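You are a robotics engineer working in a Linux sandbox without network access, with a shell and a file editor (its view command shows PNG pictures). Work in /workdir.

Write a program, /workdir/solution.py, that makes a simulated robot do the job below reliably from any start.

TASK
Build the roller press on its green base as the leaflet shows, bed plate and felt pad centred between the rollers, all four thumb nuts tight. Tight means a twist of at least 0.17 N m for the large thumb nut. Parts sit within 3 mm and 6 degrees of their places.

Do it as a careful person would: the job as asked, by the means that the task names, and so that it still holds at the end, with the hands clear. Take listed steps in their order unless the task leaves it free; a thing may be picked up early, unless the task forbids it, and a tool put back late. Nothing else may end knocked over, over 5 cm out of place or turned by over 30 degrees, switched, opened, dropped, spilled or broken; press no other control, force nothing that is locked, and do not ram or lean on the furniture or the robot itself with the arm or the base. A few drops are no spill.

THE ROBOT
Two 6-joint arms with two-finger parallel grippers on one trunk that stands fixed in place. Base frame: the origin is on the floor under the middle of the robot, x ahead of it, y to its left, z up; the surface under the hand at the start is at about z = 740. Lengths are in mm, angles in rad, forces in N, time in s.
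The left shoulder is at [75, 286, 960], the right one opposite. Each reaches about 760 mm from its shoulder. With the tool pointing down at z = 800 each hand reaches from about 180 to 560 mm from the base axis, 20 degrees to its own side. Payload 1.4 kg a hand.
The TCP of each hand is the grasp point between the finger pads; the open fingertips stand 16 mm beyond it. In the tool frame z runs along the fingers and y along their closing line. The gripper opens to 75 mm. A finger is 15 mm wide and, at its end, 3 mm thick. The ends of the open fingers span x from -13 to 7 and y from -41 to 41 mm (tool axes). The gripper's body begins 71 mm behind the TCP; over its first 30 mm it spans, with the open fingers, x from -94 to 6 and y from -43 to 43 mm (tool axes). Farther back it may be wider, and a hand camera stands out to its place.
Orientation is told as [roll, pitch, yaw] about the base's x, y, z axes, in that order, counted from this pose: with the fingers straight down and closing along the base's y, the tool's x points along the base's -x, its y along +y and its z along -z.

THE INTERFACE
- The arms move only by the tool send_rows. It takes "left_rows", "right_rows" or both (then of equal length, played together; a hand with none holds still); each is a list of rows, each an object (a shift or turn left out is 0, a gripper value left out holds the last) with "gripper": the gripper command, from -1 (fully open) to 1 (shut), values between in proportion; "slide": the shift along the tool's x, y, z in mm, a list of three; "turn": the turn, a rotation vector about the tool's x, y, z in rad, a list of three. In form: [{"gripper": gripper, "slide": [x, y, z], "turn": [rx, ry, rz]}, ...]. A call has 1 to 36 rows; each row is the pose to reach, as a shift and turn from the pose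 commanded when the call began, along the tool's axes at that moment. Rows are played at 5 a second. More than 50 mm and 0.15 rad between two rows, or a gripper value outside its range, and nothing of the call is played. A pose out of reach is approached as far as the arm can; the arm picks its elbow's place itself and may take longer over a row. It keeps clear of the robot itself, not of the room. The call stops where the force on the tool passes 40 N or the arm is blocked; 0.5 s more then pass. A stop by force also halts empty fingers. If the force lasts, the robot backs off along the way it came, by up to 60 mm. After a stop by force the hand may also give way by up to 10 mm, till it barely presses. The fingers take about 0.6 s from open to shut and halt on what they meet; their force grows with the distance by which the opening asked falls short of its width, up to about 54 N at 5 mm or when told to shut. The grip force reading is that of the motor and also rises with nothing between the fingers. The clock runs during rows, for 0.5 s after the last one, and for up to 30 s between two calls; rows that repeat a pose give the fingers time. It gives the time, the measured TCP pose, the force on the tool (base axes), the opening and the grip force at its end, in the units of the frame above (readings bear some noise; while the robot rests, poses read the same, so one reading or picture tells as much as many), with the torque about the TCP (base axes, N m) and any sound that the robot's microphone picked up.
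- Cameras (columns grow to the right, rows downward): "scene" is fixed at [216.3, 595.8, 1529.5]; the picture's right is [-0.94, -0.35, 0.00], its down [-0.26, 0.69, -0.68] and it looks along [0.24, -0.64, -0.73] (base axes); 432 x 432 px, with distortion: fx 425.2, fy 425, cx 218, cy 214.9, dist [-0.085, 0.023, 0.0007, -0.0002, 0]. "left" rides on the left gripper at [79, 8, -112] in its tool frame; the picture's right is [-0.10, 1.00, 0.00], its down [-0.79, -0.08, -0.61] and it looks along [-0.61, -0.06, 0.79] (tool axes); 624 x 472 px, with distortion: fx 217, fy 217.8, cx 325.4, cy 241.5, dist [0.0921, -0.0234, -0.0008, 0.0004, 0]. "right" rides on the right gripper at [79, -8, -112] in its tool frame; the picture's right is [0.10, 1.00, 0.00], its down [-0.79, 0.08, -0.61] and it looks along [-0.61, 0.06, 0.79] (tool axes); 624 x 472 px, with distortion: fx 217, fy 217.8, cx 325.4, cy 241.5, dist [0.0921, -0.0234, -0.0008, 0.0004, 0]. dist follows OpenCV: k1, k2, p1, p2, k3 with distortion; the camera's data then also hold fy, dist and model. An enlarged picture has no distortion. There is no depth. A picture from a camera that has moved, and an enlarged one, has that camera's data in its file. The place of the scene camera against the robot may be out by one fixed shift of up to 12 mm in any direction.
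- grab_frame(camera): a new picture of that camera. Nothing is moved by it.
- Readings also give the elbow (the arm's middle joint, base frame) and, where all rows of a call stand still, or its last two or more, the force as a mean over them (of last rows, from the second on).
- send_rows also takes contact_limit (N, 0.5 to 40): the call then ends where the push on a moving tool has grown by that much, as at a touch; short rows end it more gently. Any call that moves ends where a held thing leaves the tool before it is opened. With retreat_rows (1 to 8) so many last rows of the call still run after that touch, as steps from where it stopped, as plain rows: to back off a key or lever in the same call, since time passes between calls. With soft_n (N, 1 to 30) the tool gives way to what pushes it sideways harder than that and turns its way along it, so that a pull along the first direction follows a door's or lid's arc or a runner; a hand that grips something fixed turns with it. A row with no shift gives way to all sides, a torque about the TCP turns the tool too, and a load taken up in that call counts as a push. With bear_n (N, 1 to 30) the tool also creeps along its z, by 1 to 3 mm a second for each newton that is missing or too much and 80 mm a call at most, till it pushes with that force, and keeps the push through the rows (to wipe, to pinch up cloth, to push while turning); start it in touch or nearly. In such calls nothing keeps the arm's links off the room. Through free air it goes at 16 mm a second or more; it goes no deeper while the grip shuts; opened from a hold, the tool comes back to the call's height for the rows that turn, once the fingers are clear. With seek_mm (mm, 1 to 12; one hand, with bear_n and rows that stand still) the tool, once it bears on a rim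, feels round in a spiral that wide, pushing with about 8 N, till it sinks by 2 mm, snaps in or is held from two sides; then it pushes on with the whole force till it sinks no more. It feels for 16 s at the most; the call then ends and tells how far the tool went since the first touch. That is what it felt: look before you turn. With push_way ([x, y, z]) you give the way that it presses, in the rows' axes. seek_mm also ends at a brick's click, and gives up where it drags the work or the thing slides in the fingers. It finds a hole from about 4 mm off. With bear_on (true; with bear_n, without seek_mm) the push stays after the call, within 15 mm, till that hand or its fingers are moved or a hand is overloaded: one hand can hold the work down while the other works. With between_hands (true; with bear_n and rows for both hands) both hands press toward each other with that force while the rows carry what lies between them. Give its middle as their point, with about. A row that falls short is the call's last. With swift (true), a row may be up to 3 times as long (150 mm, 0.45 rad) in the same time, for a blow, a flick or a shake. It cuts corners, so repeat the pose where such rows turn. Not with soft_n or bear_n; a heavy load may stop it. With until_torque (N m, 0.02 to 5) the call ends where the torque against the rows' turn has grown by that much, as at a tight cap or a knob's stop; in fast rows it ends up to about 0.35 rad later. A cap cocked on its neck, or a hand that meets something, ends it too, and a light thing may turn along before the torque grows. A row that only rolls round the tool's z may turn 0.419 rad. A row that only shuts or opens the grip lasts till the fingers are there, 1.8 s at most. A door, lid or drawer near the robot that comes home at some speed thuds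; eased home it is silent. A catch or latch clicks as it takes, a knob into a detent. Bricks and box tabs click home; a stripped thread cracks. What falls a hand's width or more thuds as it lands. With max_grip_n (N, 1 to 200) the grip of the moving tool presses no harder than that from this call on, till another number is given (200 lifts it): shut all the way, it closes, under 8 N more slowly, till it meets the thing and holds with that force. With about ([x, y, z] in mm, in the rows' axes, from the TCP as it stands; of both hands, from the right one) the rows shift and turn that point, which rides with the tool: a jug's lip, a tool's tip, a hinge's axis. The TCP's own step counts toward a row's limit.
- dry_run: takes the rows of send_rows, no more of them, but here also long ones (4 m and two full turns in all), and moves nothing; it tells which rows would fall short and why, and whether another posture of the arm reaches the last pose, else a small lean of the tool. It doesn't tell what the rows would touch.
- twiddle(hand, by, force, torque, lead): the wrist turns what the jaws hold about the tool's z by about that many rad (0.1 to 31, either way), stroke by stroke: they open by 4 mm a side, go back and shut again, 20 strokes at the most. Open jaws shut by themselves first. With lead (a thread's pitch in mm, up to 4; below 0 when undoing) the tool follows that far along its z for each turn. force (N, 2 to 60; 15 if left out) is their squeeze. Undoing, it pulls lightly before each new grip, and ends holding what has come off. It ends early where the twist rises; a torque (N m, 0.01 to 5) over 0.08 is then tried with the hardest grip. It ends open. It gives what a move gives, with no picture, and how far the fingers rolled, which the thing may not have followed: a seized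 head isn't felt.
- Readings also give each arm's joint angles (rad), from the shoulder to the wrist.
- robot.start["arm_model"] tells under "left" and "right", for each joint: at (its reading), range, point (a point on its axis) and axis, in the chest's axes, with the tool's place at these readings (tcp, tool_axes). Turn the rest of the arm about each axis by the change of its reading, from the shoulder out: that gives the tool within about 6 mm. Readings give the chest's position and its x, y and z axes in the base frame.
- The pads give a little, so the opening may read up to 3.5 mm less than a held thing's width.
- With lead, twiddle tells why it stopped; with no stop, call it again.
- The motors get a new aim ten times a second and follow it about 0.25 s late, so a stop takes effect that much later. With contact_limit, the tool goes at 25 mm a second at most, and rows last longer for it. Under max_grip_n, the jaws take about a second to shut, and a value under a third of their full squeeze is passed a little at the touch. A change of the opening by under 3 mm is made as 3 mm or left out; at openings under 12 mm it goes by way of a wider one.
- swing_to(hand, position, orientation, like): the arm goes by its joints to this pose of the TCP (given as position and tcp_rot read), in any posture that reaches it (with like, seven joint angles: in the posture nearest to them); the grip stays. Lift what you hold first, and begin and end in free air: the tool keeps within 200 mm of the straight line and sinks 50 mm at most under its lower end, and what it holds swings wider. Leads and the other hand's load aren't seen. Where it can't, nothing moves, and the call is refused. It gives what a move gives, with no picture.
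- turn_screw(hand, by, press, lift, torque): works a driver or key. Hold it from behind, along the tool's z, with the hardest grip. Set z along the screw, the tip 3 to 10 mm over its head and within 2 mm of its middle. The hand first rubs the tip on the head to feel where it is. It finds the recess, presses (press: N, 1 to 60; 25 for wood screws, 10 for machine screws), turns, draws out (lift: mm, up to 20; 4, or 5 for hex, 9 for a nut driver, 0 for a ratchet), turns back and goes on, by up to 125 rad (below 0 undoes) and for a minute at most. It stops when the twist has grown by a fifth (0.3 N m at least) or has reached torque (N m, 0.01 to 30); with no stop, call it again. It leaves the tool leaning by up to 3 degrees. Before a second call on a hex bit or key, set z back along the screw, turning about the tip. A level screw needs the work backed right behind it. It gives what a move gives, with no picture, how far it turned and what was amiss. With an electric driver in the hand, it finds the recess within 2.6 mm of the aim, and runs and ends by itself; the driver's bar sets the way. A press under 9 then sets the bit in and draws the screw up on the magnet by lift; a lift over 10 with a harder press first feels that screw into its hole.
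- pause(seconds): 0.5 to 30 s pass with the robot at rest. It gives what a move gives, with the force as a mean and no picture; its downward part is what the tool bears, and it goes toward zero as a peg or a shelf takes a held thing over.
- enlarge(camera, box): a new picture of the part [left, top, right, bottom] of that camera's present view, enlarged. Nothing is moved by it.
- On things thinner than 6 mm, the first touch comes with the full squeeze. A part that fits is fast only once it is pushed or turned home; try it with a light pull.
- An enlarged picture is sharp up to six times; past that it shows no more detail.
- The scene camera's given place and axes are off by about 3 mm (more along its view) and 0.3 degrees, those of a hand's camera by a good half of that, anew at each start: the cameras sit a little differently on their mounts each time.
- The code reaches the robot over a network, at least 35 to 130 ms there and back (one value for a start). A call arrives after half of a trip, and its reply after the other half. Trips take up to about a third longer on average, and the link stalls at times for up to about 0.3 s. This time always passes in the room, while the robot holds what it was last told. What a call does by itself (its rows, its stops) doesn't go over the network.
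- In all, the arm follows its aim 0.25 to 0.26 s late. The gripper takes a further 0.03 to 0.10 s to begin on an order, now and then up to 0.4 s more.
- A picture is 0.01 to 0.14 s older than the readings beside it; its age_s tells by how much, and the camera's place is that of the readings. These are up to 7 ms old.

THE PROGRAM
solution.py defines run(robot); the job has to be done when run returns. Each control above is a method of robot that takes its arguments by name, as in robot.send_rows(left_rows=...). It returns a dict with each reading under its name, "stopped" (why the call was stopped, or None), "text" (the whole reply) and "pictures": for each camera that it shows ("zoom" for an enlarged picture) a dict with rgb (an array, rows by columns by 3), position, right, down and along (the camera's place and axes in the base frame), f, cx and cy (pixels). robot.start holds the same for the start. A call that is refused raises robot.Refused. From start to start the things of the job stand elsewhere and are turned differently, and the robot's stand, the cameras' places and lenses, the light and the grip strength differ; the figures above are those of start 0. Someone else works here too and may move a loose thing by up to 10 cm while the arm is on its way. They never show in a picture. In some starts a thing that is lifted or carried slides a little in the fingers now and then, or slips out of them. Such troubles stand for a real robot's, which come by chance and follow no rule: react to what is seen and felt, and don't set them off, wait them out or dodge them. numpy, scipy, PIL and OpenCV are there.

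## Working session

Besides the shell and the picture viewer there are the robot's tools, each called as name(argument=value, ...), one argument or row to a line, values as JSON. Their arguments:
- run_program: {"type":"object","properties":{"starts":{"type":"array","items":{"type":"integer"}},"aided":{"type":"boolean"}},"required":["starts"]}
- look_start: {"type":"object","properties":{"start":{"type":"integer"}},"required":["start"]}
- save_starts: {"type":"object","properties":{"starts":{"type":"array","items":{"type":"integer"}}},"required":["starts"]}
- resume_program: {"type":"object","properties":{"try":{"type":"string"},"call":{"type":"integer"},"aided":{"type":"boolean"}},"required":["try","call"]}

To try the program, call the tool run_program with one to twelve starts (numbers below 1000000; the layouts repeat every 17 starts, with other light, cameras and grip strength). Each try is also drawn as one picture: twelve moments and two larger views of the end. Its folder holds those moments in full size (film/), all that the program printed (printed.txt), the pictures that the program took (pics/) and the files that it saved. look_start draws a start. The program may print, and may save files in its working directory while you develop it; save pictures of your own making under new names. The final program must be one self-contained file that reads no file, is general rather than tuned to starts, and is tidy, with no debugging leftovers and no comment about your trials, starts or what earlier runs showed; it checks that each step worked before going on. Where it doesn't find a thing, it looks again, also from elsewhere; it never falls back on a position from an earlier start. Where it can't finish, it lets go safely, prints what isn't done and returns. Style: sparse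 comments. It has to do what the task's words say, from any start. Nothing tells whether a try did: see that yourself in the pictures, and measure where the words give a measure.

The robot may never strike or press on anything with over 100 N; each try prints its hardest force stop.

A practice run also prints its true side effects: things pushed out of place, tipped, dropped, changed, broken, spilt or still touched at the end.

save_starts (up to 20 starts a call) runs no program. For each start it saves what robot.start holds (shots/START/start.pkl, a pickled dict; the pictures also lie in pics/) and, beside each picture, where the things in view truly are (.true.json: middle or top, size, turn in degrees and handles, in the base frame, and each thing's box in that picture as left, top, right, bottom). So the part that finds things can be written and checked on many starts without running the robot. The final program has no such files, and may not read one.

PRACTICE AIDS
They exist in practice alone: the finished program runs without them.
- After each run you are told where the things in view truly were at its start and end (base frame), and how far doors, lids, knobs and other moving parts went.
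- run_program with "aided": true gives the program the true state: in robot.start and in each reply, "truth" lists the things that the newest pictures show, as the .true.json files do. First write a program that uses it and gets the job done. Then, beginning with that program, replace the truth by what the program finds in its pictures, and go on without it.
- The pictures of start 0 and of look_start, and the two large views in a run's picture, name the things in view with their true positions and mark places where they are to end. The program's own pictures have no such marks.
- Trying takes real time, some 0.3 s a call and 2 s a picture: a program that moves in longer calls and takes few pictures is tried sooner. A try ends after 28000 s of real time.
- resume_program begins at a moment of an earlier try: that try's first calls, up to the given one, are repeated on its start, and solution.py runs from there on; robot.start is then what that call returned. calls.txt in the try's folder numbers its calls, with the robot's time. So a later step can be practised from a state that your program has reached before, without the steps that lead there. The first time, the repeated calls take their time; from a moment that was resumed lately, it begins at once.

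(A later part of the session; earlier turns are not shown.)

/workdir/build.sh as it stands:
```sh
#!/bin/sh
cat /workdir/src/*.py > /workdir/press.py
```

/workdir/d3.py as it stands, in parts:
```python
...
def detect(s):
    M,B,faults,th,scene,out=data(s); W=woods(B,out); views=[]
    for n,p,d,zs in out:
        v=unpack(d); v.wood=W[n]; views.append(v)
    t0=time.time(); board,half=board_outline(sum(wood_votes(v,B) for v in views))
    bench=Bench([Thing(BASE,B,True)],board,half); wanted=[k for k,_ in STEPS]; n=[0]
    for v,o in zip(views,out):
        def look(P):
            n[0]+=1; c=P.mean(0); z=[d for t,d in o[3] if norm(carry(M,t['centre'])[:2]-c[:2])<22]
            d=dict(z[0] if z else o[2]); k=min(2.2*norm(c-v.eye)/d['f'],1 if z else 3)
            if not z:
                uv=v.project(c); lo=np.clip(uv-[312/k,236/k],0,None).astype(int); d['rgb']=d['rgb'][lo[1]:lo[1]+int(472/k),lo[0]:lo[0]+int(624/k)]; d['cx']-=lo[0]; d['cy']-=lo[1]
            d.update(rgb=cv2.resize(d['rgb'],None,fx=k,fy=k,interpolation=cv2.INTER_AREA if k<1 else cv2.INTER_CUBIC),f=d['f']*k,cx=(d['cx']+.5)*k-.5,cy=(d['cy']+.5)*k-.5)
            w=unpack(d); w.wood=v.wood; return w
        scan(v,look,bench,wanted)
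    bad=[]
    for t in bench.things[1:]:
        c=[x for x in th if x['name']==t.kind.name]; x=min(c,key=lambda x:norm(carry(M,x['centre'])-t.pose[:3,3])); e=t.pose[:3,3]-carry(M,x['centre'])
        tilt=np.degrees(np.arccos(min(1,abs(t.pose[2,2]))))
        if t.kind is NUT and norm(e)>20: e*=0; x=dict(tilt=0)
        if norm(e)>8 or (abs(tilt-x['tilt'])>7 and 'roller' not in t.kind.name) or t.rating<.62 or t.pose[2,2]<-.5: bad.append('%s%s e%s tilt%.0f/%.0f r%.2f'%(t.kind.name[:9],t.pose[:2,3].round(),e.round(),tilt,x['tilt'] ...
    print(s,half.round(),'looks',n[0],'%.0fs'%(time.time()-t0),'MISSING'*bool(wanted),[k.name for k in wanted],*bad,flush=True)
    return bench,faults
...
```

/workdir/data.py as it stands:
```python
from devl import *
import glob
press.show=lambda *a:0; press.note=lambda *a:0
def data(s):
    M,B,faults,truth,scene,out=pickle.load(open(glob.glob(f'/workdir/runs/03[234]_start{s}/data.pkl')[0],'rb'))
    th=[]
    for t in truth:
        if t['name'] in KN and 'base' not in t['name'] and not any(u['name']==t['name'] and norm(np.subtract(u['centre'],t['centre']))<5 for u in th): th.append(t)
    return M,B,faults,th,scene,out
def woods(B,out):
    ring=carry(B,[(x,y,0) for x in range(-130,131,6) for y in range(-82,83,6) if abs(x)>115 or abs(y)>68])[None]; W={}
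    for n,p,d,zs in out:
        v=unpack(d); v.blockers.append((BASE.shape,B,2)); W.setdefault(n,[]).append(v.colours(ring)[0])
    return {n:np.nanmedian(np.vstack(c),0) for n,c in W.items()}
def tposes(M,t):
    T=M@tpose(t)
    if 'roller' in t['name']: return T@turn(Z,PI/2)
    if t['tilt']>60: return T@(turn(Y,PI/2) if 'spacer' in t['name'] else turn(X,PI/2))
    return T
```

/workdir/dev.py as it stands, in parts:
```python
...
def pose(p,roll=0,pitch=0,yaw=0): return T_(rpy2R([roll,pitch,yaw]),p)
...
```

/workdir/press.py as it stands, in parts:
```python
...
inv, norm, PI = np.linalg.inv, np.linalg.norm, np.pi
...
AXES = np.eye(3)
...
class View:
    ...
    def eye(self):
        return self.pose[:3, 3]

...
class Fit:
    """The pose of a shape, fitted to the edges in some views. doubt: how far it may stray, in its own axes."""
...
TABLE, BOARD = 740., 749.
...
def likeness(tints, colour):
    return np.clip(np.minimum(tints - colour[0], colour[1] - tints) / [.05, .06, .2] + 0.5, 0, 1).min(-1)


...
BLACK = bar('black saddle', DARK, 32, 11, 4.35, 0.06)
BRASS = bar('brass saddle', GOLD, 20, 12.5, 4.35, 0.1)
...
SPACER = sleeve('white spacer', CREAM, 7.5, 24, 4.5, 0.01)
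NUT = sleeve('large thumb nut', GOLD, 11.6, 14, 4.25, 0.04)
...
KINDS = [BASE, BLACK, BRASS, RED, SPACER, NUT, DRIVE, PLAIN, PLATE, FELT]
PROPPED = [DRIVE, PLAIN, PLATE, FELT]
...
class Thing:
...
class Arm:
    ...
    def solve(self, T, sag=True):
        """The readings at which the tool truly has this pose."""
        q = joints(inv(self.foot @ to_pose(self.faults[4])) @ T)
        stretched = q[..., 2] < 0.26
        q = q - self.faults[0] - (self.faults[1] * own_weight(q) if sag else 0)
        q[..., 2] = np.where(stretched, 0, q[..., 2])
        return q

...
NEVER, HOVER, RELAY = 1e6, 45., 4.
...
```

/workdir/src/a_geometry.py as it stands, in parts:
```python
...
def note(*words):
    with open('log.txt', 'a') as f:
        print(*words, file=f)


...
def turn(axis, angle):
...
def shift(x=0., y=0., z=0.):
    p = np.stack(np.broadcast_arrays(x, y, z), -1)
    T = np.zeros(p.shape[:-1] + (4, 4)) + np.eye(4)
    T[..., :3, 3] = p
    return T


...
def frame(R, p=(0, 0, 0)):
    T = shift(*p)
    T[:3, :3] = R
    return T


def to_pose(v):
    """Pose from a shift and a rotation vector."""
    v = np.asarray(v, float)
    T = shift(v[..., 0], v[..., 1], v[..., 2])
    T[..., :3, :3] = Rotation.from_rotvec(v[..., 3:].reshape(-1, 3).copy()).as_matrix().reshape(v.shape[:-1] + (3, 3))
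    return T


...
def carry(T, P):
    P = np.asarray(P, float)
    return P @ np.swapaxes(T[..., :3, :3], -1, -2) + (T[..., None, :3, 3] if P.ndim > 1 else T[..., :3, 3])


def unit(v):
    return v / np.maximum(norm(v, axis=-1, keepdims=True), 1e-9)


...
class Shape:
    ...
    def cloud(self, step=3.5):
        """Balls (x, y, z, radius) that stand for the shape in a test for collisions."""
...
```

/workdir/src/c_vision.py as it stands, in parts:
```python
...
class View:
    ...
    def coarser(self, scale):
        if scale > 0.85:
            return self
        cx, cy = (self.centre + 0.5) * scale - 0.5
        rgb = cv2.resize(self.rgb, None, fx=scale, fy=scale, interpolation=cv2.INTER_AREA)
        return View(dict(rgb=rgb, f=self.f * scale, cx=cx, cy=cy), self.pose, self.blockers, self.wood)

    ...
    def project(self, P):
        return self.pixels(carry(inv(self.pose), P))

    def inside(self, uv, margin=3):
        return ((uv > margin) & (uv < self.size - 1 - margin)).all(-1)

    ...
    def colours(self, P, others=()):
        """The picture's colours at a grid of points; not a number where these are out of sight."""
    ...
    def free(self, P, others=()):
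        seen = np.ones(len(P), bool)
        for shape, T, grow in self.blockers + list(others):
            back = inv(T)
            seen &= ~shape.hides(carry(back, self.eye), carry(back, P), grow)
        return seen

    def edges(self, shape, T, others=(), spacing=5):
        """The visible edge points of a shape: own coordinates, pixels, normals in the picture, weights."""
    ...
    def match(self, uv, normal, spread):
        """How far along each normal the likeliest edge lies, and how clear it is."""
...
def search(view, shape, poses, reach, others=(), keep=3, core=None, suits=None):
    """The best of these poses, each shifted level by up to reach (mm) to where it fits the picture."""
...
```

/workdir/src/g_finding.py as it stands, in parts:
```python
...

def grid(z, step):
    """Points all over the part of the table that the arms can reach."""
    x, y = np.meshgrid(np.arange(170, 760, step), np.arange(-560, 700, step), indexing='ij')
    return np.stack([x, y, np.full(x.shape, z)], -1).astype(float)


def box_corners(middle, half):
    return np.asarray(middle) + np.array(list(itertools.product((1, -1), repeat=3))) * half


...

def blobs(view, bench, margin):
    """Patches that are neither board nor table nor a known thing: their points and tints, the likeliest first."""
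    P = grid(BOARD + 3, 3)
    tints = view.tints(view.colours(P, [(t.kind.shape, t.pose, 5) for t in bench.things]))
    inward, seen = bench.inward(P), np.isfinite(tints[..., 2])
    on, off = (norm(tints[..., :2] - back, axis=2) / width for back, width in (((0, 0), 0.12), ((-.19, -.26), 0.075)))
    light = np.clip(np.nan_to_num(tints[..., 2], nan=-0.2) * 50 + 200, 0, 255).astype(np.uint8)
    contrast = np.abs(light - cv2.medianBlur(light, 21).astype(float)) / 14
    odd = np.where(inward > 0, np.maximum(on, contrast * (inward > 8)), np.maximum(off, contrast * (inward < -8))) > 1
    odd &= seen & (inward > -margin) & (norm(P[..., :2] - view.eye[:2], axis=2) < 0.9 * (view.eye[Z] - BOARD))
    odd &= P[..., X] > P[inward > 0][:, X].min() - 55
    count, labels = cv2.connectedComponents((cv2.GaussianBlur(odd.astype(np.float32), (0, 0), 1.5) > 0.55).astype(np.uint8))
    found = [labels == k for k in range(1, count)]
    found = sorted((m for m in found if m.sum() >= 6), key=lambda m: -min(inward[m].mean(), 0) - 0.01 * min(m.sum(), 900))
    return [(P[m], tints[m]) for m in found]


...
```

View /workdir/tmp/a.png

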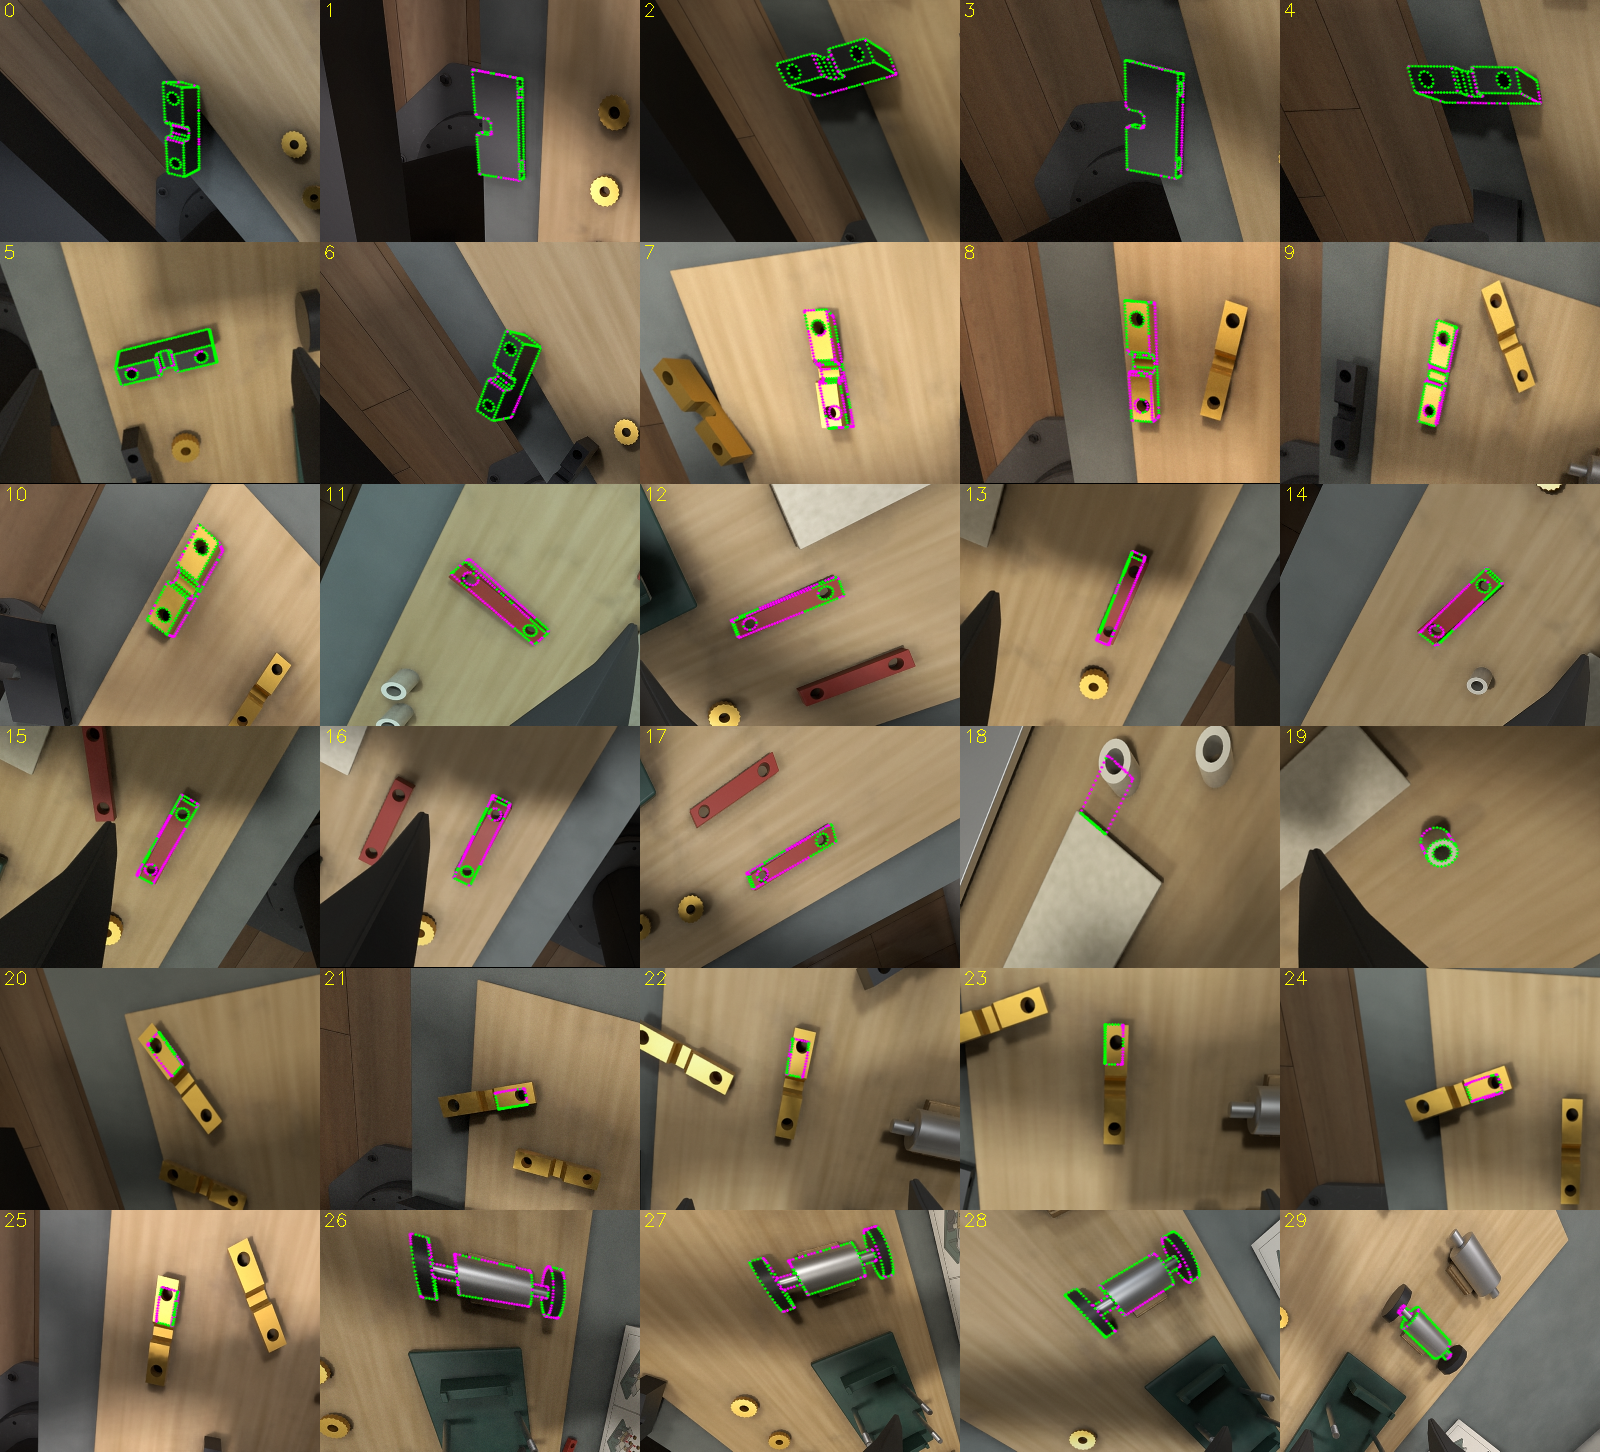

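```bash
cd /workdir; python - <<'E'
p='src/g_finding.py'; s=open(p).read()
a=s.index('def blobs')
s=s[:a]+'''def blobs(view, bench):
    """Patches that are neither board nor table nor a known thing, as their points and tints."""
    P = grid(BOARD + 3, 3)
    tints = view.tints(view.colours(P, [(t.kind.shape, t.pose, 5) for t in bench.things]))
    inward, seen = bench.inward(P), np.isfinite(tints[..., 2])
    on, off = (norm(tints[..., :2] - back, axis=2) / width for back, width in (((0, 0), 0.12), ((-.19, -.26), 0.075)))
    light = np.clip(np.nan_to_num(tints[..., 2], nan=-0.2) * 50 + 200, 0, 255).astype(np.uint8)
    contrast = np.abs(light - cv2.medianBlur(light, 21).astype(float)) / 14
    odd = np.where(inward > 0, np.maximum(on, contrast * (inward > 8)), np.maximum(off, contrast * (inward < -8))) > 1
    odd &= seen & (inward > -70) & (norm(P[..., :2] - view.eye[:2], axis=2) < 0.8 * (view.eye[Z] - BOARD))
    odd &= bench.inward(P + [36, 0, 0]) > np.where(P[..., X] < bench.board[X, 3] - bench.half.min(), 0, -NEVER)
    count, labels = cv2.connectedComponents((cv2.GaussianBlur(odd.astype(np.float32), (0, 0), 1.5) > 0.55).astype(np.uint8))
    found = sorted((labels == k for k in range(1, count)), key=lambda m: -m.sum())
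    return [(P[m], tints[m]) for m in found if m.sum() >= 6]


def lying_ways(kind, spot, bench):
    """Poses in which a part may lie at a spot: flat, or leaning on the board's edge."""
    inward, flat, leaning = bench.inward(spot), [], []
    uphill = unit(np.array([bench.inward(spot + e) - bench.inward(spot - e) for e in AXES]))
    for rest in kind.rests:
        alike = np.sum((rest @ kind.twins)[:, Z, :3] @ rest[Z, :3] > 0.999)
        radius = norm(carry(rest, kind.corners)[:, :2], axis=1).max()
        count = int(2 * PI / alike * radius / 5.5) + 1
        turned = turn(Z, np.arange(count) * 2 * PI / alike / count) @ rest
        levels = [BOARD + 6 * (kind in PROPPED)] * int(inward > -25) + [TABLE] * int(inward < 25)
        flat += [shift(*spot[:2], z) @ T for z in levels for T in turned]
        for lean in (0.15, 0.3, 0.45) if abs(inward) < radius + 15 and rest[Z, 3] < 20 else ():
            for T in to_pose(np.r_[0, 0, 0, lean * np.cross(uphill, AXES[Z])]) @ turned:
                P = carry(T, kind.corners)
                if 7 < np.ptp(P @ uphill) * np.sin(lean) < 26:
                    leaning.append(shift(*spot[:2], TABLE - P[:, Z].min()) @ T)
    return flat, leaning


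def judge(view, kind, T, others):
    """How well edges on all sides and colour bear out a pose, from 0 to 1, and the edges found less those missed."""
    _, uv, n, w = view.edges(kind.shape, T, others)
    tints = view.tints(view.colours(carry(T, kind.core)[None], others)[0])
    seen = np.isfinite(tints[:, 0])
    if seen.mean() < 0.6 or len(uv) < 12:
        return 0., 0.
    offset, clear = view.match(uv, n, 1.2)
    hit = np.minimum(1, 2 * clear) * (np.abs(offset) < 1.2)
    r = np.linalg.svd(uv - uv.mean(0), full_matrices=False)[0] * np.sqrt(len(uv))
    J = np.c_[n, n[:, :1] * r, n[:, 1:] * r]
    found, possible = (J.T @ (J * k[:, None]) / w.sum() + 0.01 * np.eye(6) for k in (w * hit, w))
    weakest = np.linalg.eigvals(np.linalg.solve(possible, found)).real.min()
    colour = min(1, likeness(tints[seen], kind.colour).mean() / 0.35)
    return (0.7 * w @ hit / w.sum() + 0.3 * weakest) * colour, w @ (hit - 0.4) * colour


def settle(view, thing, others, reach=0.):
    """Fits a thing that lies flat, or one that leans, from a rough pose."""
    kind, T, up = thing.kind, thing.pose, np.abs(thing.pose[Z, :3])
    height = 8 if kind in PROPPED else 1 if thing.flat else 6
    doubt = np.r_[20 - (20 - height) * up, 0.015 + 0.2 * np.maximum(up, 0.7 * (not thing.flat))]
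    turned = shift(*T[:3, 3]) @ turn(Z, np.linspace(-6, 6, 9) / max(kind.radius, 30)) @ frame(T[:3, :3])
    starts = [T] + (search(view, kind.shape, turned, reach, others, 3) if reach else [])
    return max((Fit([view], kind.shape, U, doubt, others, (5, 3, 2, 1.5, 1.2), T) for U in starts), key=lambda f: f.score)


def recognise(view, kind, spot, reach, bench, others):
    """The best fit of a part near a spot: its rating, the weight of its edges and the thing."""
    view = view.coarser(kind.detail * norm(spot - view.eye) / view.f)
    suits, found = likeness(view.tints(cv2.blur(view.rgb.astype(np.float32), (3, 3))), kind.colour), []
    for flat, poses in zip((True, False), lying_ways(kind, spot, bench)):
        fits = [settle(view, Thing(kind, T, flat), others) for T in search(view, kind.shape, poses, reach, others, 6, kind.core, suits)]
        for fit in sorted(fits, key=lambda f: -f.score)[:2]:
            T = settle(view, Thing(kind, fit.pose, flat), others, 4).pose
            sides = [(*judge(view, kind, U, others), U) for U in [T, T @ turn(X, PI)][:1 + (kind in (BLACK, BRASS))]]
            rating, weight, T = max(sides, key=lambda s: s[1] + 2 * s[2][Z, Z])
            P, ends = carry(T, kind.cloud[:, :3]), carry(T, 0.9 * kind.corners)
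            aloft = (P[:, Z] - kind.cloud[:, 3] - np.where(bench.inward(P) > 4, BOARD, TABLE)).min()
            propped = flat and kind in PROPPED
            unlikely = not flat or abs(T[Z, X]) > 0.9 and kind is not SPACER or abs(T[Z, Z]) < 0.5 and kind is NUT
            rating -= 0.05 * (unlikely + max(-3 - aloft, aloft - 3 - 10 * propped, 0))
            if not (view.inside(view.project(ends)) & view.free(ends)).all():
                rating = min(rating, SURE - 0.01)
            found.append((rating, weight / kind.detail, Thing(kind, T, flat)))
    return max(found, key=lambda f: f[0], default=(0., 0., None))


def scan(wide, look, bench, wanted, blind=None):
    """Adds to the bench the wanted parts that a view shows, and gives hints where to look again.
    look gives a close view of some points; blind is a place to try even if nothing stands out there."""
    tried, hints = [], []
    while wanted:
        kinds = [k for k in KINDS if k in wanted]
        spots = [(P.mean(0), 2 * norm(P - P.mean(0), axis=1).max() + 8, tints) for P, tints in blobs(wide, bench)]
        spots = [(p, size, [k for k in kinds if k.half.max() < size < 4 * k.half.max() + 100
                            and likeness(tints, k.colour).sum() * 9 > 0.1 * np.sort(2 * k.half)[::2].prod()])
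                 for p, size, tints in spots] + [(blind, 300, kinds)] * (blind is not None)
        for spot, size, kinds in spots:
            if kinds and all(norm(spot - p) > 8 for p in tried):
                tried.append(spot)
                spot = spot + (wide.eye - spot) * 12 / (wide.eye - spot)[Z]
                reaches = [np.clip(size / 2 - k.half.max(), 8, 45) + 14 for k in kinds]
                view = look(box_corners(spot, [max(k.radius + r for k, r in zip(kinds, reaches))] * 2 + [10]))
                found = [recognise(view, k, spot, r, bench, blockers(view, bench.things)) for k, r in zip(kinds, reaches)]
                rating, _, thing = max(found, key=lambda f: (f[0] > LIKELY) * f[1] + f[0])
                note('  blob', spot[:2].round(), round(size), [k.name[:7] for k in kinds], '%.2f' % rating, thing and thing.kind.name)
                if rating >= SURE:
                    thing.rating = rating
                    bench.things.append(thing)
                    wanted.remove(thing.kind)
                    break
                if rating > LIKELY:
                    hints.append((rating, thing))
        else:
            break
    return hints


def blockers(view, things):
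    return [(t.kind.shape, t.pose, 0.5) for t in things
            if view.inside(view.project(t.pose[:3, 3]), -1.5 * t.kind.radius * view.f / norm(t.pose[:3, 3] - view.eye))]


'''
s=s.replace('''def grid(z, step):''','''LIKELY, SURE = 0.4, 0.6


def grid(z, step):''')
open(p,'w').write(s)
p='d3.py'; s=open(p).read()
s=s.replace("<22]","<30]").replace("scan(v,look,bench,wanted)","hints+=scan(v,look,bench,wanted)").replace("n=[0]\n","n=[0]; hints=[]\n").replace("t.rating<.62 or t.pose[2,2]<-.5","t.pose[2,2]<-.5 and len(t.kind.twins)==2")
s=s.replace("[k.name for k in wanted],","[k.name for k in wanted],[(h.kind.name[:5],round(r,2),h.pose[:2,3].round()) for r,h in hints if h.kind in wanted],")
open(p,'w').write(s)
E
./build.sh; export OMP_NUM_THREADS=1; time (python d3.py 0 2 4 6 8 10 12 14 16 >tmp/o1.txt 2>&1 & python d3.py 1 3 5 7 9 11 13 15 >tmp/o2.txt 2>&1; wait); cat tmp/o1.txt tmp/o2.txt | sed 's/array//g; s/np.float64//g; s/  */ /g'
```

```text
0 [401. 161.] looks 33 35s MISSING ['black saddle', 'press bed plate'] [('press', 0.59, ([ 629., -265.])), ('black', 0.59, ([329., 274.])), ('black', (0.47), ([326., 50.]))]
2 [403. 161.] looks 42 54s MISSING ['drive roller', 'press bed plate', 'white spacer', 'large thumb nut', 'large thumb nut'] [('press', (0.4), ([704., -8.])), ('large', (0.49), ([406., 136.])), ('large', (0.49), ([407., 78.])), ('large', (0.58), ([408., 20.])), ('press', 0.59, ([ 630., -211.])), ('white', (0.51), ([ 435., -233.])), ('drive', 0.59, ([568., 238.])), ('drive', 0.59, ([569., 240.]))]
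4 [161. 401.] looks 36 37s MISSING ['large thumb nut', 'large thumb nut', 'large thumb nut'] [('large', (0.57), ([305., 60.])), ('large', (0.42), ([490., 342.])), ('large', (0.4), ([467., 343.]))]
6 [400. 161.] looks 31 32s MISSING ['black saddle', 'large thumb nut', 'large thumb nut'] [('black', 0.59, ([330., 318.])), ('large', (0.55), ([288., 168.])), ('large', (0.57), ([288., 53.])), ('black', 0.59, ([330., 319.])), ('large', (0.52), ([286., 53.])), ('large', (0.57), ([286., 169.]))]
8 [162. 402.] looks 47 58s MISSING ['black saddle', 'drive roller', 'brass saddle', 'large thumb nut', 'large thumb nut', 'large thumb nut'] [('large', (0.42), ([305., 64.])), ('large', (0.4), ([315., 0.])), ('large', (0.51), ([320., 115.])), ('large', (0.48), ([314., -59.])), ('large', (0.48), ([316., -0.])), ('drive', 0.59, ([487., 208.])), ('large', (0.46), ([318., 116.])), ('large', (0.48), ([304., 65.])), ('large', (0.42), ([315., 0.])), ('large', (0.42), ([310., -57.])), ('large', (0.51), ([303., 66.])), ('large', (0.54), ([313., -0.])), ('drive', (0.46), ([488., 208.])), ('black', 0.59, ([458., 412.])), ('large', (0.51), ([303., 67.])), ('brass', (0.51), ([289., 313.]))]
10 [161. 402.] looks 46 65s MISSING ['drive roller', 'large thumb nut'] [('large', (0.48), ([338., -22.])), ('large', (0.47), ([355., 170.])), ('large', (0.47), ([352., 56.])), ('large', (0.5), ([354., 171.])), ('drive', 0.59, ([519., 269.])), ('large', (0.54), ([352., 57.])), ('large', (0.49), ([353., 172.])), ('large', (0.48), ([352., 56.])), ('drive', (0.56), ([522., 268.])), ('drive', (0.5), ([521., 268.]))]
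12 [403. 162.] looks 43 53s MISSING ['drive roller', 'large thumb nut'] [('large', (0.49), ([378., 115.])), ('large', (0.51), ([392., 73.])), ('large', (0.56), ([378., 116.])), ('large', (0.57), ([392., 74.])), ('large', (0.5), ([391., 71.])), ('drive', 0.59, ([548., 294.]))]
14 [402. 161.] looks 27 35s MISSING ['black saddle', 'large thumb nut'] [('large', (0.49), ([404., 175.])), ('large', (0.44), ([423., 245.])), ('large', (0.43), ([405., 173.])), ('large', (0.5), ([584., 404.]))]
16 [402. 162.] looks 44 60s MISSING ['press bed plate', 'large thumb nut', 'large thumb nut'] [('large', (0.42), ([404., -39.])), ('large', (0.5), ([412., 25.])), ('large', (0.54), ([403., -38.])), ('press', (0.47), ([ 620., -211.])), ('large', (0.5), ([400., 79.])), ('large', (0.52), ([412., 26.])), ('large', (0.49), ([403., -38.])), ('large', (0.55), ([400., 79.]))]
1 [401. 161.] looks 39 44s MISSING ['black saddle', 'drive roller', 'press bed plate', 'large thumb nut', 'large thumb nut', 'large thumb nut'] [('press', (0.56), ([ 585., -203.])), ('press', 0.59, ([ 590., -203.])), ('press', 0.59, ([ 589., -204.])), ('drive', 0.59, ([520., 246.])), ('black', 0.59, ([397., 236.])), ('large', (0.51), ([359., 141.])), ('large', (0.45), ([374., -26.])), ('large', (0.53), ([362., 81.])), ('large', (0.41), ([364., 25.])), ('drive', (0.41), ([522., 244.])), ('drive', (0.46), ([520., 245.]))]
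3 [161. 402.] looks 35 37s MISSING ['plain steel roller', 'large thumb nut', 'large thumb nut', 'large thumb nut'] [('large', (0.51), ([367., 106.])), ('large', (0.56), ([354., 160.])), ('plain', (0.57), ([538., 412.]))] red bar[350. -70.] e[ 3. -1. 4.] tilt9/0 r0.74
5 [161. 401.] looks 38 54s MISSING ['black saddle', 'black saddle', 'press bed plate', 'large thumb nut', 'large thumb nut'] [('press', (0.5), ([ 525., -173.])), ('press', (0.55), ([ 524., -181.])), ('press', 0.59, ([ 524., -181.])), ('black', (0.59), ([273., 166.])), ('large', (0.44), ([310., 59.])), ('press', (0.4), ([628., 250.])), ('large', (0.44), ([309., 1.]))]
7 [403. 161.] looks 29 40s MISSING ['press bed plate'] [('press', (0.58), ([574., -71.])), ('press', 0.59, ([578., -73.]))]
9 [400. 161.] looks 31 40s MISSING ['large thumb nut'] [('large', (0.5), ([294., 53.]))]
11 [401. 161.] looks 48 62s MISSING ['black saddle', 'drive roller', 'press bed plate', 'large thumb nut', 'large thumb nut'] [('press', (0.42), ([646., 33.])), ('press', 0.59, ([ 534., -162.])), ('drive', 0.59, ([473., 285.])), ('large', (0.47), ([314., 122.])), ('large', (0.42), ([312., 180.])), ('drive', 0.59, ([473., 284.])), ('large', (0.58), ([313., 122.]))]
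13 [402. 161.] looks 30 38s MISSING ['black saddle', 'white spacer'] []
15 [402. 161.] looks 36 50s MISSING ['black saddle', 'plain steel roller', 'large thumb nut'] [('large', (0.5), ([351., 181.])), ('large', (0.58), ([353., 7.])), ('large', (0.58), ([352., 65.])), ('large', (0.47), ([351., 61.])), ('large', (0.53), ([351., 67.])), ('plain', (0.53), ([513., 377.]))] red bar[631. 64.] e[ 6. 1. -8.] tilt17/20 r0.69
real	7m12.538s
user	13m2.753s
sys	0m6.967s
```

```bash
cd /workdir; grep -l "slide\|slid" runs/0[23]*/log.txt 2>/dev/null | head; for d in runs/02[5-9]* runs/03[01]*; do echo $d $(ls $d | tr '\n' ' ' | cut -c1-150); tail -2 $d/log.txt | cut -c1-150; done
```

```text
runs/025_start8 calls.txt dbg film film.png log.txt pics printed.txt s2.ck s3.ck s4.ck s5.ck s6.ck s7.ck s8.ck s9.ck solution.py
  TRUTH released [-44.5  28.8  21. ] -91.0 90
CHECKPOINT s9 call 362
runs/026_start8 calls.txt dbg film film.png log.txt pics printed.txt s4.ck s5.ck s6.ck s7.ck solution.py
 seated 2.92871910898063 [ 1.603 -0.448  2.929 -0.001 -0.008 -0.002] [  3.  23.  16. -11.   8.  10.]
CHECKPOINT s7 call 241
runs/027_start8 calls.txt dbg film film.png log.txt pics printed.txt solution.py
 went [-4. 16. 18. -5. 14. -7.] [-1.  4. -3. -7. -0. -3.]
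 refit large thumb nut 0.45 [ 1.293 -0.332 -0.039  0.    -0.002 -0.022]
runs/028_start8 calls.txt dbg film film.png in.jpg log.txt nut.ck pics printed.txt solution.py tw20.jpg tw3.jpg tw6.jpg
stopped: the jaws are shut, and hold nothing
tw 211.6 [ 0.216  4.589 16.783] [   0.   54.  -19.  -20.   -5. -332.] [ 0.776  0.755  1.156  1.257 -0.044  1.908] 0.0 [0.0, 0.04, 0.02] [([391.0, 29.0
runs/029_start8 a.jpg b.jpg c.jpg calls.txt d.jpg dbg film film.png log.txt nut.ck pics printed.txt solution.py
stopped: the arm has no room for the strokes
tw 261.9 [  4.3  -8.  -30.1] [  11.  -53.  -67.   86.   -3. -114.] 1.87 19.8 [-0.01, 0.12, 0.07] [([345.0, 51.0, 863.0], 139.0, 0), ([389.0, 28.0, 808
runs/030_start8 a.jpg b.jpg calls.txt dbg film film.png log.txt pics printed.txt solution.py
 back 297.7 [ 1.2 -0.8 -5. ] [  6. -28.  16.  -9.  -9. -18.] -1.57 45.3 [-0.01, 0.09, -0.03] [([349.0, 55.0, 856.0], -13.0, 0), ([391.0, 30.0, 808.0],
turn 304.1 [-1.5  1.1 -4.7] [ -7. -26.  19. -14.   9.  21.] 1.60 23.6 [0.04, 0.0, 0.12] [([349.0, 55.0, 856.0], -13.0, 0), ([391.0, 30.0, 808.0], -89.
runs/031_start8 a.jpg b.jpg calls.txt dbg film film.png log.txt pics printed.txt solution.py
turn 293.0 [ 0.6 -0.8  0.3] [ -6. -36.  42. -15.  -1. 171.] 1.47 22.3 [-0.04, -0.08, 0.52] [([349.0, 56.0, 856.0], -21.0, 0), ([391.0, 30.0, 808.0], -
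None None ['stopped', 'text', 'clock', 'chest position', 'chest axes', 'truth', 'pictures']
```

```bash
cd /workdir; ls runs | head -40 | tr '\n' ' '; echo; cat runs/031_start8/solution.py; cat runs/031_start8/log.txt | cut -c1-130 | tail -32; grep -l "perform({" runs/*/solution.py
```

```text
002_start0 003_start0 004_start1 005_start11 005_start5 006_start6 007_start6 008_start1 009_start1 010_start0 010_start13 010_start6 010_start7 011_start6 012_start8 013_start8 014_start8 015_start8 016_start8 017_start8 018_start8 019_start8 020_start8 021_start8 022_start8 023_start8 024_start8 025_start8 026_start8 027_start8 028_start8 029_start8 030_start8 031_start8 032_start6 033_start0 033_start1 033_start10 033_start11 033_start12 
import sys; sys.path.insert(0,'/workdir')
from devl import *
def nuts(robot,arm):
    robot.grab_frame(camera=arm.name); return [(t['centre'],t['yaw'],t['tilt']) for t in robot.truth if 'nut' in t['name'] and t['centre'][2]>770]+[(t['centre'],t['yaw']) for t in robot.truth if 'base' in t['name']]
def run(robot):
    robot=Counter(robot); b=load('/workdir/runs/021_start8/s0.ck',robot); L,R=b.arms
    R.swing(R.ease())
    part=[t for t in b.bench.things if t.kind is NUT][0]
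    NUT.risks=NUT.risks+100*(np.abs(NUT.grasps[:,2,2])<.999)+100*(np.abs(NUT.grasps[:,0,3])>1)
    seat=min((s for k,s in STEPS if k is NUT),key=lambda s:norm((b.base.pose@s)[:2,3]-[60,300]))
    goals=seat_stops([L],b.bench,part,b.base.pose,seat); g=goals[0]
    g.costs[0]+=5*np.abs(L.solve(g.tools)[:,5]+1.7)
    c,m=cheapest(Stop([L],b.bench,part,part.pose),goals,[],NUT.risks); log(c,desc(m))
    arm,s0,i0,s1,i1=m[0]; b.pick(arm,part,s0,i0); b.mount(arm,part,s1,i1); held=arm.held.pose
    def st(tag):
        log(tag,arm.reply['clock'],to_vector(inv(b.base.pose@seat)@arm.tool()@held)[:3].round(1),((arm.aim-arm.ease())*1000).round(),'%.2f'%arm.q[5],arm.width,arm.get('torque'),nuts(robot,arm))
    def pic(n): v=arm.look(cube((arm.tool()@held)[:3,3],20)); cv2.imwrite(n+'.jpg',v.rgb[...,::-1])
    st('in'); pic('a')
    S=b.base.pose@seat; N=arm.tool()@held; z=N[2,3]-1; N=shift(*S[:2,3],z)@turn(Z,heading(N))@(np.eye(4) if N[2,2]>0 else turn(X,PI))
    arm.load=-.25
    def path(a,b,z): return arm.solve(shift(*N[:2,3],z)@turn(Z,-np.linspace(a,b,15)[1:])@frame(N[:3,:3])@inv(held))
    arm.glide(path(0,1.2,z-4)); st('turn'); z=(arm.tool()@held)[2,3]
    arm.glide(path(1.2,3.4,z)); st('turn')
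    stops=0
    for k in range(15):
        z=(arm.tool()@held)[2,3]+1.5 if k<1 else max(z-.68,S[2,3])
        arm.load=0; arm.play([arm.ease()],42)
        arm.glide(path(3.4,0,z+1),step=125,swift=True,hold=0)
        arm.play([arm.aim],0)
        ok=arm.glide(path(0,3.4,z),step=110,swift=True,hold=1,**(dict(until_torque=.18) if stops<2 else {})); st('turn')
        if not ok or stops>1: log(arm.reply['stopped'],arm.reply.get('sound'),[k for k in arm.reply if 'left' not in k and 'right' not in k]); stops+=1
        if stops>3: break
    pic('b')
  align [-4.2 -0.3  0.6  4.   0.2 -9.6] 10.4 [ -7.  13.  22. -11.   3. -11.]
     step [ 0.   0.   0.   0.  12.7 82.6]
  align [ -0.1  -0.5   0.2  16.3 -10.5  67. ] 1.8 [-3. -1.  1. -1.  9. 11.]
     step [ 0.   0.   0.   0.   2.1 -4.5]
  align [  0.8   0.8   0.2  17.3 -11.5  67.9] 3.1 [  0.  -1.   1.  -0.  10. -10.]
     step [ 0.   0.   0.   0.  -6.3 -4.3]
  align [ 1.   0.7  0.3 14.  -9.6 64.2] 3.2 [  1.   1.  -2.   0. -11.  -8.]
     step [ 0.   0.   0.   0.  -6.3 -9.4]
  align [-0.3 -0.3  0.4  8.1 -3.6 54. ] 1.3 [ 0.  2. -2.  2. -9. -8.]
  TRUTH aligned [-27.7 -41.5 129. ] 72.0 1
 entered -2.5141615855356605 [ 1.699  0.398 15.886  0.01   0.003 -0.052]
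in 161.3 [-2.7  0.2 16.1] [ 0. 23.  1.  1.  1. -0.] -1.56 22.3 [0.07, 0.0, -0.02] [([349.0, 57.0, 874.0], -17.0, 1), ([391.0, 30.0
turn 164.8 [-1.3  0.5  5.7] [ -4.   7. -16.  16.  17.  22.] -0.44 22.3 [0.22, -0.05, 0.04] [([349.0, 56.0, 863.0], -85.0, 0), ([39
turn 169.7 [-0.3 -0.4  5.3] [ -2. -20.  12. -10.  11.  21.] 1.62 22.3 [-0.19, -0.32, 0.04] [([349.0, 56.0, 863.0], 149.0, 0), ([39
turn 177.6 [-1.8  0.8  5.1] [ -7. -23.  11.  -7.  10.  26.] 1.61 22.9 [-0.25, -0.29, 0.03] [([349.0, 56.0, 862.0], -44.0, 0), ([39
turn 187.7 [-1.9  0.8  5.2] [ -6. -20.  11.  -9.  11.  13.] 1.63 22.3 [0.05, -0.03, 0.06] [([349.0, 56.0, 861.0], 121.0, 0), ([391
turn 196.5 [-1.3  0.8  3.4] [ -6. -26.  15. -10.   8.  19.] 1.62 22.6 [-0.19, -0.35, 0.05] [([349.0, 56.0, 861.0], -72.0, 0), ([39
turn 206.5 [-1.9  0.9  2.7] [ -6. -26.  14. -10.  12.  25.] 1.62 22.6 [-0.28, -0.3, 0.06] [([349.0, 56.0, 860.0], 92.0, 0), ([391.
turn 216.6 [-2.4  1.7  2.6] [ -6. -22.  10.  -6.  16.  21.] 1.62 22.6 [-0.16, -0.32, 0.05] [([349.0, 56.0, 859.0], -100.0, 0), ([3
turn 225.1 [-1.7  1.1  1.7] [ -6. -29.  21. -15.  12.  31.] 1.61 22.6 [-0.32, -0.31, 0.05] [([349.0, 56.0, 859.0], 65.0, 0), ([391
turn 233.1 [-2.2  1.3  1. ] [ -8. -24.  13.  -9.  10.  25.] 1.62 22.6 [-0.14, -0.33, 0.05] [([349.0, 56.0, 858.0], -128.0, 0), ([3
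turn 242.7 [-1.8  1.1  1.2] [ -5. -24.  16. -11.  14.  27.] 1.61 22.6 [-0.17, -0.27, 0.05] [([349.0, 56.0, 857.0], 38.0, 0), ([391
turn 253.2 [-2.5  1.7 -0.6] [ -7. -23.  10.  -5.  16.  19.] 1.62 22.3 [-0.1, -0.2, 0.06] [([349.0, 56.0, 857.0], -153.0, 0), ([391
turn 262.9 [-1.8  1.  -0.9] [ -6. -26.  16. -11.  13.  25.] 1.62 22.9 [-0.24, -0.36, 0.05] [([349.0, 56.0, 856.0], 13.0, 0), ([391
turn 269.2 [-1.4 -0.5 -1.4] [0. 0. 2. 2. 0. 0.] -1.10 22.6 [-0.26, -0.06, -0.27] [([349.0, 56.0, 856.0], -11.0, 0), ([391.0, 30.0,
stopped in row 4 (left hand): the torque grew by the amount asked; the commanded pose is now the measured one None ['stopped', 'te
turn 276.0 [-0.6 -0.5 -1.3] [0. 0. 2. 2. 0. 0.] -1.49 22.6 [0.01, -0.03, -0.31] [([349.0, 56.0, 856.0], -18.0, 0), ([391.0, 30.0, 
stopped in row 3 (left hand): the torque grew by the amount asked; the commanded pose is now the measured one None ['stopped', 'te
turn 285.4 [ 0.5 -0.7  0.1] [ -5. -35.  40. -13.   1. 173.] 1.47 22.3 [0.02, -0.09, 0.5] [([349.0, 56.0, 856.0], -21.0, 0), ([391.
None None ['stopped', 'text', 'clock', 'chest position', 'chest axes', 'truth', 'pictures']
turn 293.0 [ 0.6 -0.8  0.3] [ -6. -36.  42. -15.  -1. 171.] 1.47 22.3 [-0.04, -0.08, 0.52] [([349.0, 56.0, 856.0], -21.0, 0), ([39
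None None ['stopped', 'text', 'clock', 'chest position', 'chest axes', 'truth', 'pictures']
runs/019_start8/solution.py
runs/020_start8/solution.py
runs/021_start8/solution.py
```

```bash
cd /workdir; cat runs/021_start8/solution.py; cut -c1-170 runs/021_start8/log.txt | head -30;  cat runs/020_start8/solution.py | tail -22; cut -c1-170 runs/020_start8/log.txt | head -30
```

```text
import sys; sys.path.insert(0,'/workdir')
from devl import *
def run(robot):
    robot=Counter(robot)
    arms,B,M,things,T=load('/workdir/runs/018_start8/grip.ck',robot); L,R=arms; fix(arms)
    for t in things:
        if 'roller' in t.kind.name: t.pose=t.pose@turn(Z,PI/2)
    things=[t for t in things if t.kind is not NUT]+[Thing(NUT,M@shift(x,y,756)) for x,y in ((305,127),(292,76),(305,11),(305,-47))]
    for t in things:
        if t.kind is BLACK and t.pose[0,3]<300: t.pose=t.pose@turn(Y,-.19)
    bench=Bench(things,M@shift(410,50,749),np.array([167,425.])); base=[t for t in things if t.kind is BASE][0]
    U=B@shift(72,0,57)@turn(Z,PI/2)@down([0,0,0],0,.35)
    R.glide(R.route(R.solve(shift(0,0,80)@U),bench),grip=30); R.line(U,step=20); R.play([R.aim]*5,grip=0)
    G={L:inv(B)@L.tool(),R:inv(B)@R.tool()}
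    for a in arms: a.load=.9
    def go(P,n):
        now=np.mean([to_vector(inv(B)@a.tool()@inv(G[a])) for a in arms],0)
        path=between(B@to_pose(now),P,np.linspace(0,1,n+1)[1:]); aims={}
        for a in arms:
            q=a.solve(path@G[a]); aims[a]=list(q+a.droop(q)+LAG*np.sign(q[-1]-a.q)); aims[a]+=[aims[a][-1]]*2
        perform(aims)
    go(B,3); go(shift(0,0,5)@B,3); go(shift(-72,-10,5)@B,20)
    for a in arms: a.load=0
    base.pose=L.tool()@inv(G[L]); base.pose=shift(*base.pose[:2,3],749)@turn(Z,heading(base.pose)); go(base.pose,3)
    perform({a:[a.ease()]*5 for a in arms},30)
    for a in arms: a.line(shift(0,0,70)@a.tool())
    b=Builder(robot,arms,bench,base); b.go(L,L.tool(calibration_poses(L,base.pose,1)[0]),75); base.pose=b.refit(L,base,15).pose; log(base.pose,tr(robot,'base'))
    save('s0',robot,b)
    steps(robot,b,0,3)
 refit green press base 0.81 [ 0.592 -0.814  0.168 -0.001 -0.003  0.01 ]
[[ -0.02    1.      0.001 400.326]
 [ -1.     -0.02    0.003  13.129]
 [  0.003  -0.001   1.    749.168]
 [  0.      0.      0.      1.   ]] [([391.0, 29.0, 808.0], -89.0, 0)]
CHECKPOINT s0 call 73
import sys; sys.path.insert(0,'/workdir')
from devl import *
def run(robot):
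    robot=Counter(robot)
    arms,B,M,things,T=load('/workdir/runs/018_start8/grip.ck',robot); L,R=arms
    U=B@shift(72,0,57)@turn(Z,PI/2)@down([0,0,0],0,.35); log(R.solve(U),clearance(U[None],30,things))
    R.glide(R.route(R.solve(shift(0,0,80)@U),things),grip=30); R.line(U,step=20); R.play([R.aim]*5,grip=0); log(R.width,*err(R,U))
    G={L:inv(B)@L.tool(),R:inv(B)@R.tool()}
    for a in arms: a.load=.9
    def go(P,n):
        now=np.mean([to_vector(inv(B)@a.tool()@inv(G[a])) for a in arms],0)
        path=between(B@to_pose(now),P,np.linspace(0,1,n+1)[1:]); aims={}
        for a in arms:
            q=a.solve(path@G[a]); aims[a]=list(q+a.droop(q)+LAG*np.sign(q[-1]-a.q)); aims[a]+=[aims[a][-1]]*2
        ok=perform(aims); log(ok,[to_vector(inv(P)@a.tool()@inv(G[a])) for a in arms],[a.get('wrist_force') for a in arms],tr(robot,'base'),tr(robot,'felt'))
    go(B,3); go(shift(0,0,5)@B,3); go(shift(-35,0,5)@B,10); go(shift(-70,0,5)@B,10); go(shift(-70,20,5)@B@turn(Z,.15),10)
    for a in arms: a.load=0
    go(shift(-70,20,0)@B@turn(Z,.15),5)
    perform({a:[a.q+a.droop(a.q)]*5 for a in arms},30)
    for a in arms: a.line(shift(0,0,70)@a.tool())
    log(tr(robot,'base'))
[0.597 0.787 1.416 0.638 0.147 0.624] [7.679]
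9.9 [2.209 0.354 2.372] [-0.582 -0.294 -0.055]
True [array([ 0.262,  0.861,  0.212,  0.003, -0.003,  0.001]), array([-0.122,  0.348,  1.195,  0.003,  0.   ,  0.003])] [[-1.7, 1.3, -9.7], [-1.3, 0.2, -8.9]] [([454.0, 4
True [array([-0.318,  0.189, -4.602,  0.001, -0.002,  0.002]), array([ 0.082,  0.377, -3.275,  0.   ,  0.001,  0.002])] [[-0.3, -0.6, -11.1], [-1.6, -2.8, -12.8]] [([454.
True [array([-1.943, 13.99 , -3.61 ,  0.036,  0.003,  0.008]), array([-0.111, 14.846, -2.475,  0.04 ,  0.   ,  0.006])] [[8.1, -2.6, -10.1], [7.6, 4.4, -9.9]] [([432.0, 3
True [array([-0.823,  8.478, -4.375,  0.015, -0.003,  0.007]), array([-0.88 ,  8.942, -3.778,  0.021,  0.003,  0.007])] [[7.1, -2.6, -9.7], [6.5, 4.0, -10.9]] [([392.0, 3
True [array([ 7.195,  0.32 , -4.634,  0.011, -0.006, -0.024]), array([ 7.378, -0.344, -5.022, -0.008, -0.007, -0.021])] [[4.6, -5.2, -10.3], [-5.7, -5.5, -9.6]] [([385.0,
True [array([ 7.299,  0.792,  0.458,  0.012, -0.006, -0.023]), array([ 7.169, -0.999, -1.176, -0.01 , -0.01 , -0.019])] [[6.0, -5.3, -1.1], [-5.9, -6.3, 1.0]] [([385.0, 5
[([385.0, 51.0, 808.0], -82.0, 0)]
```

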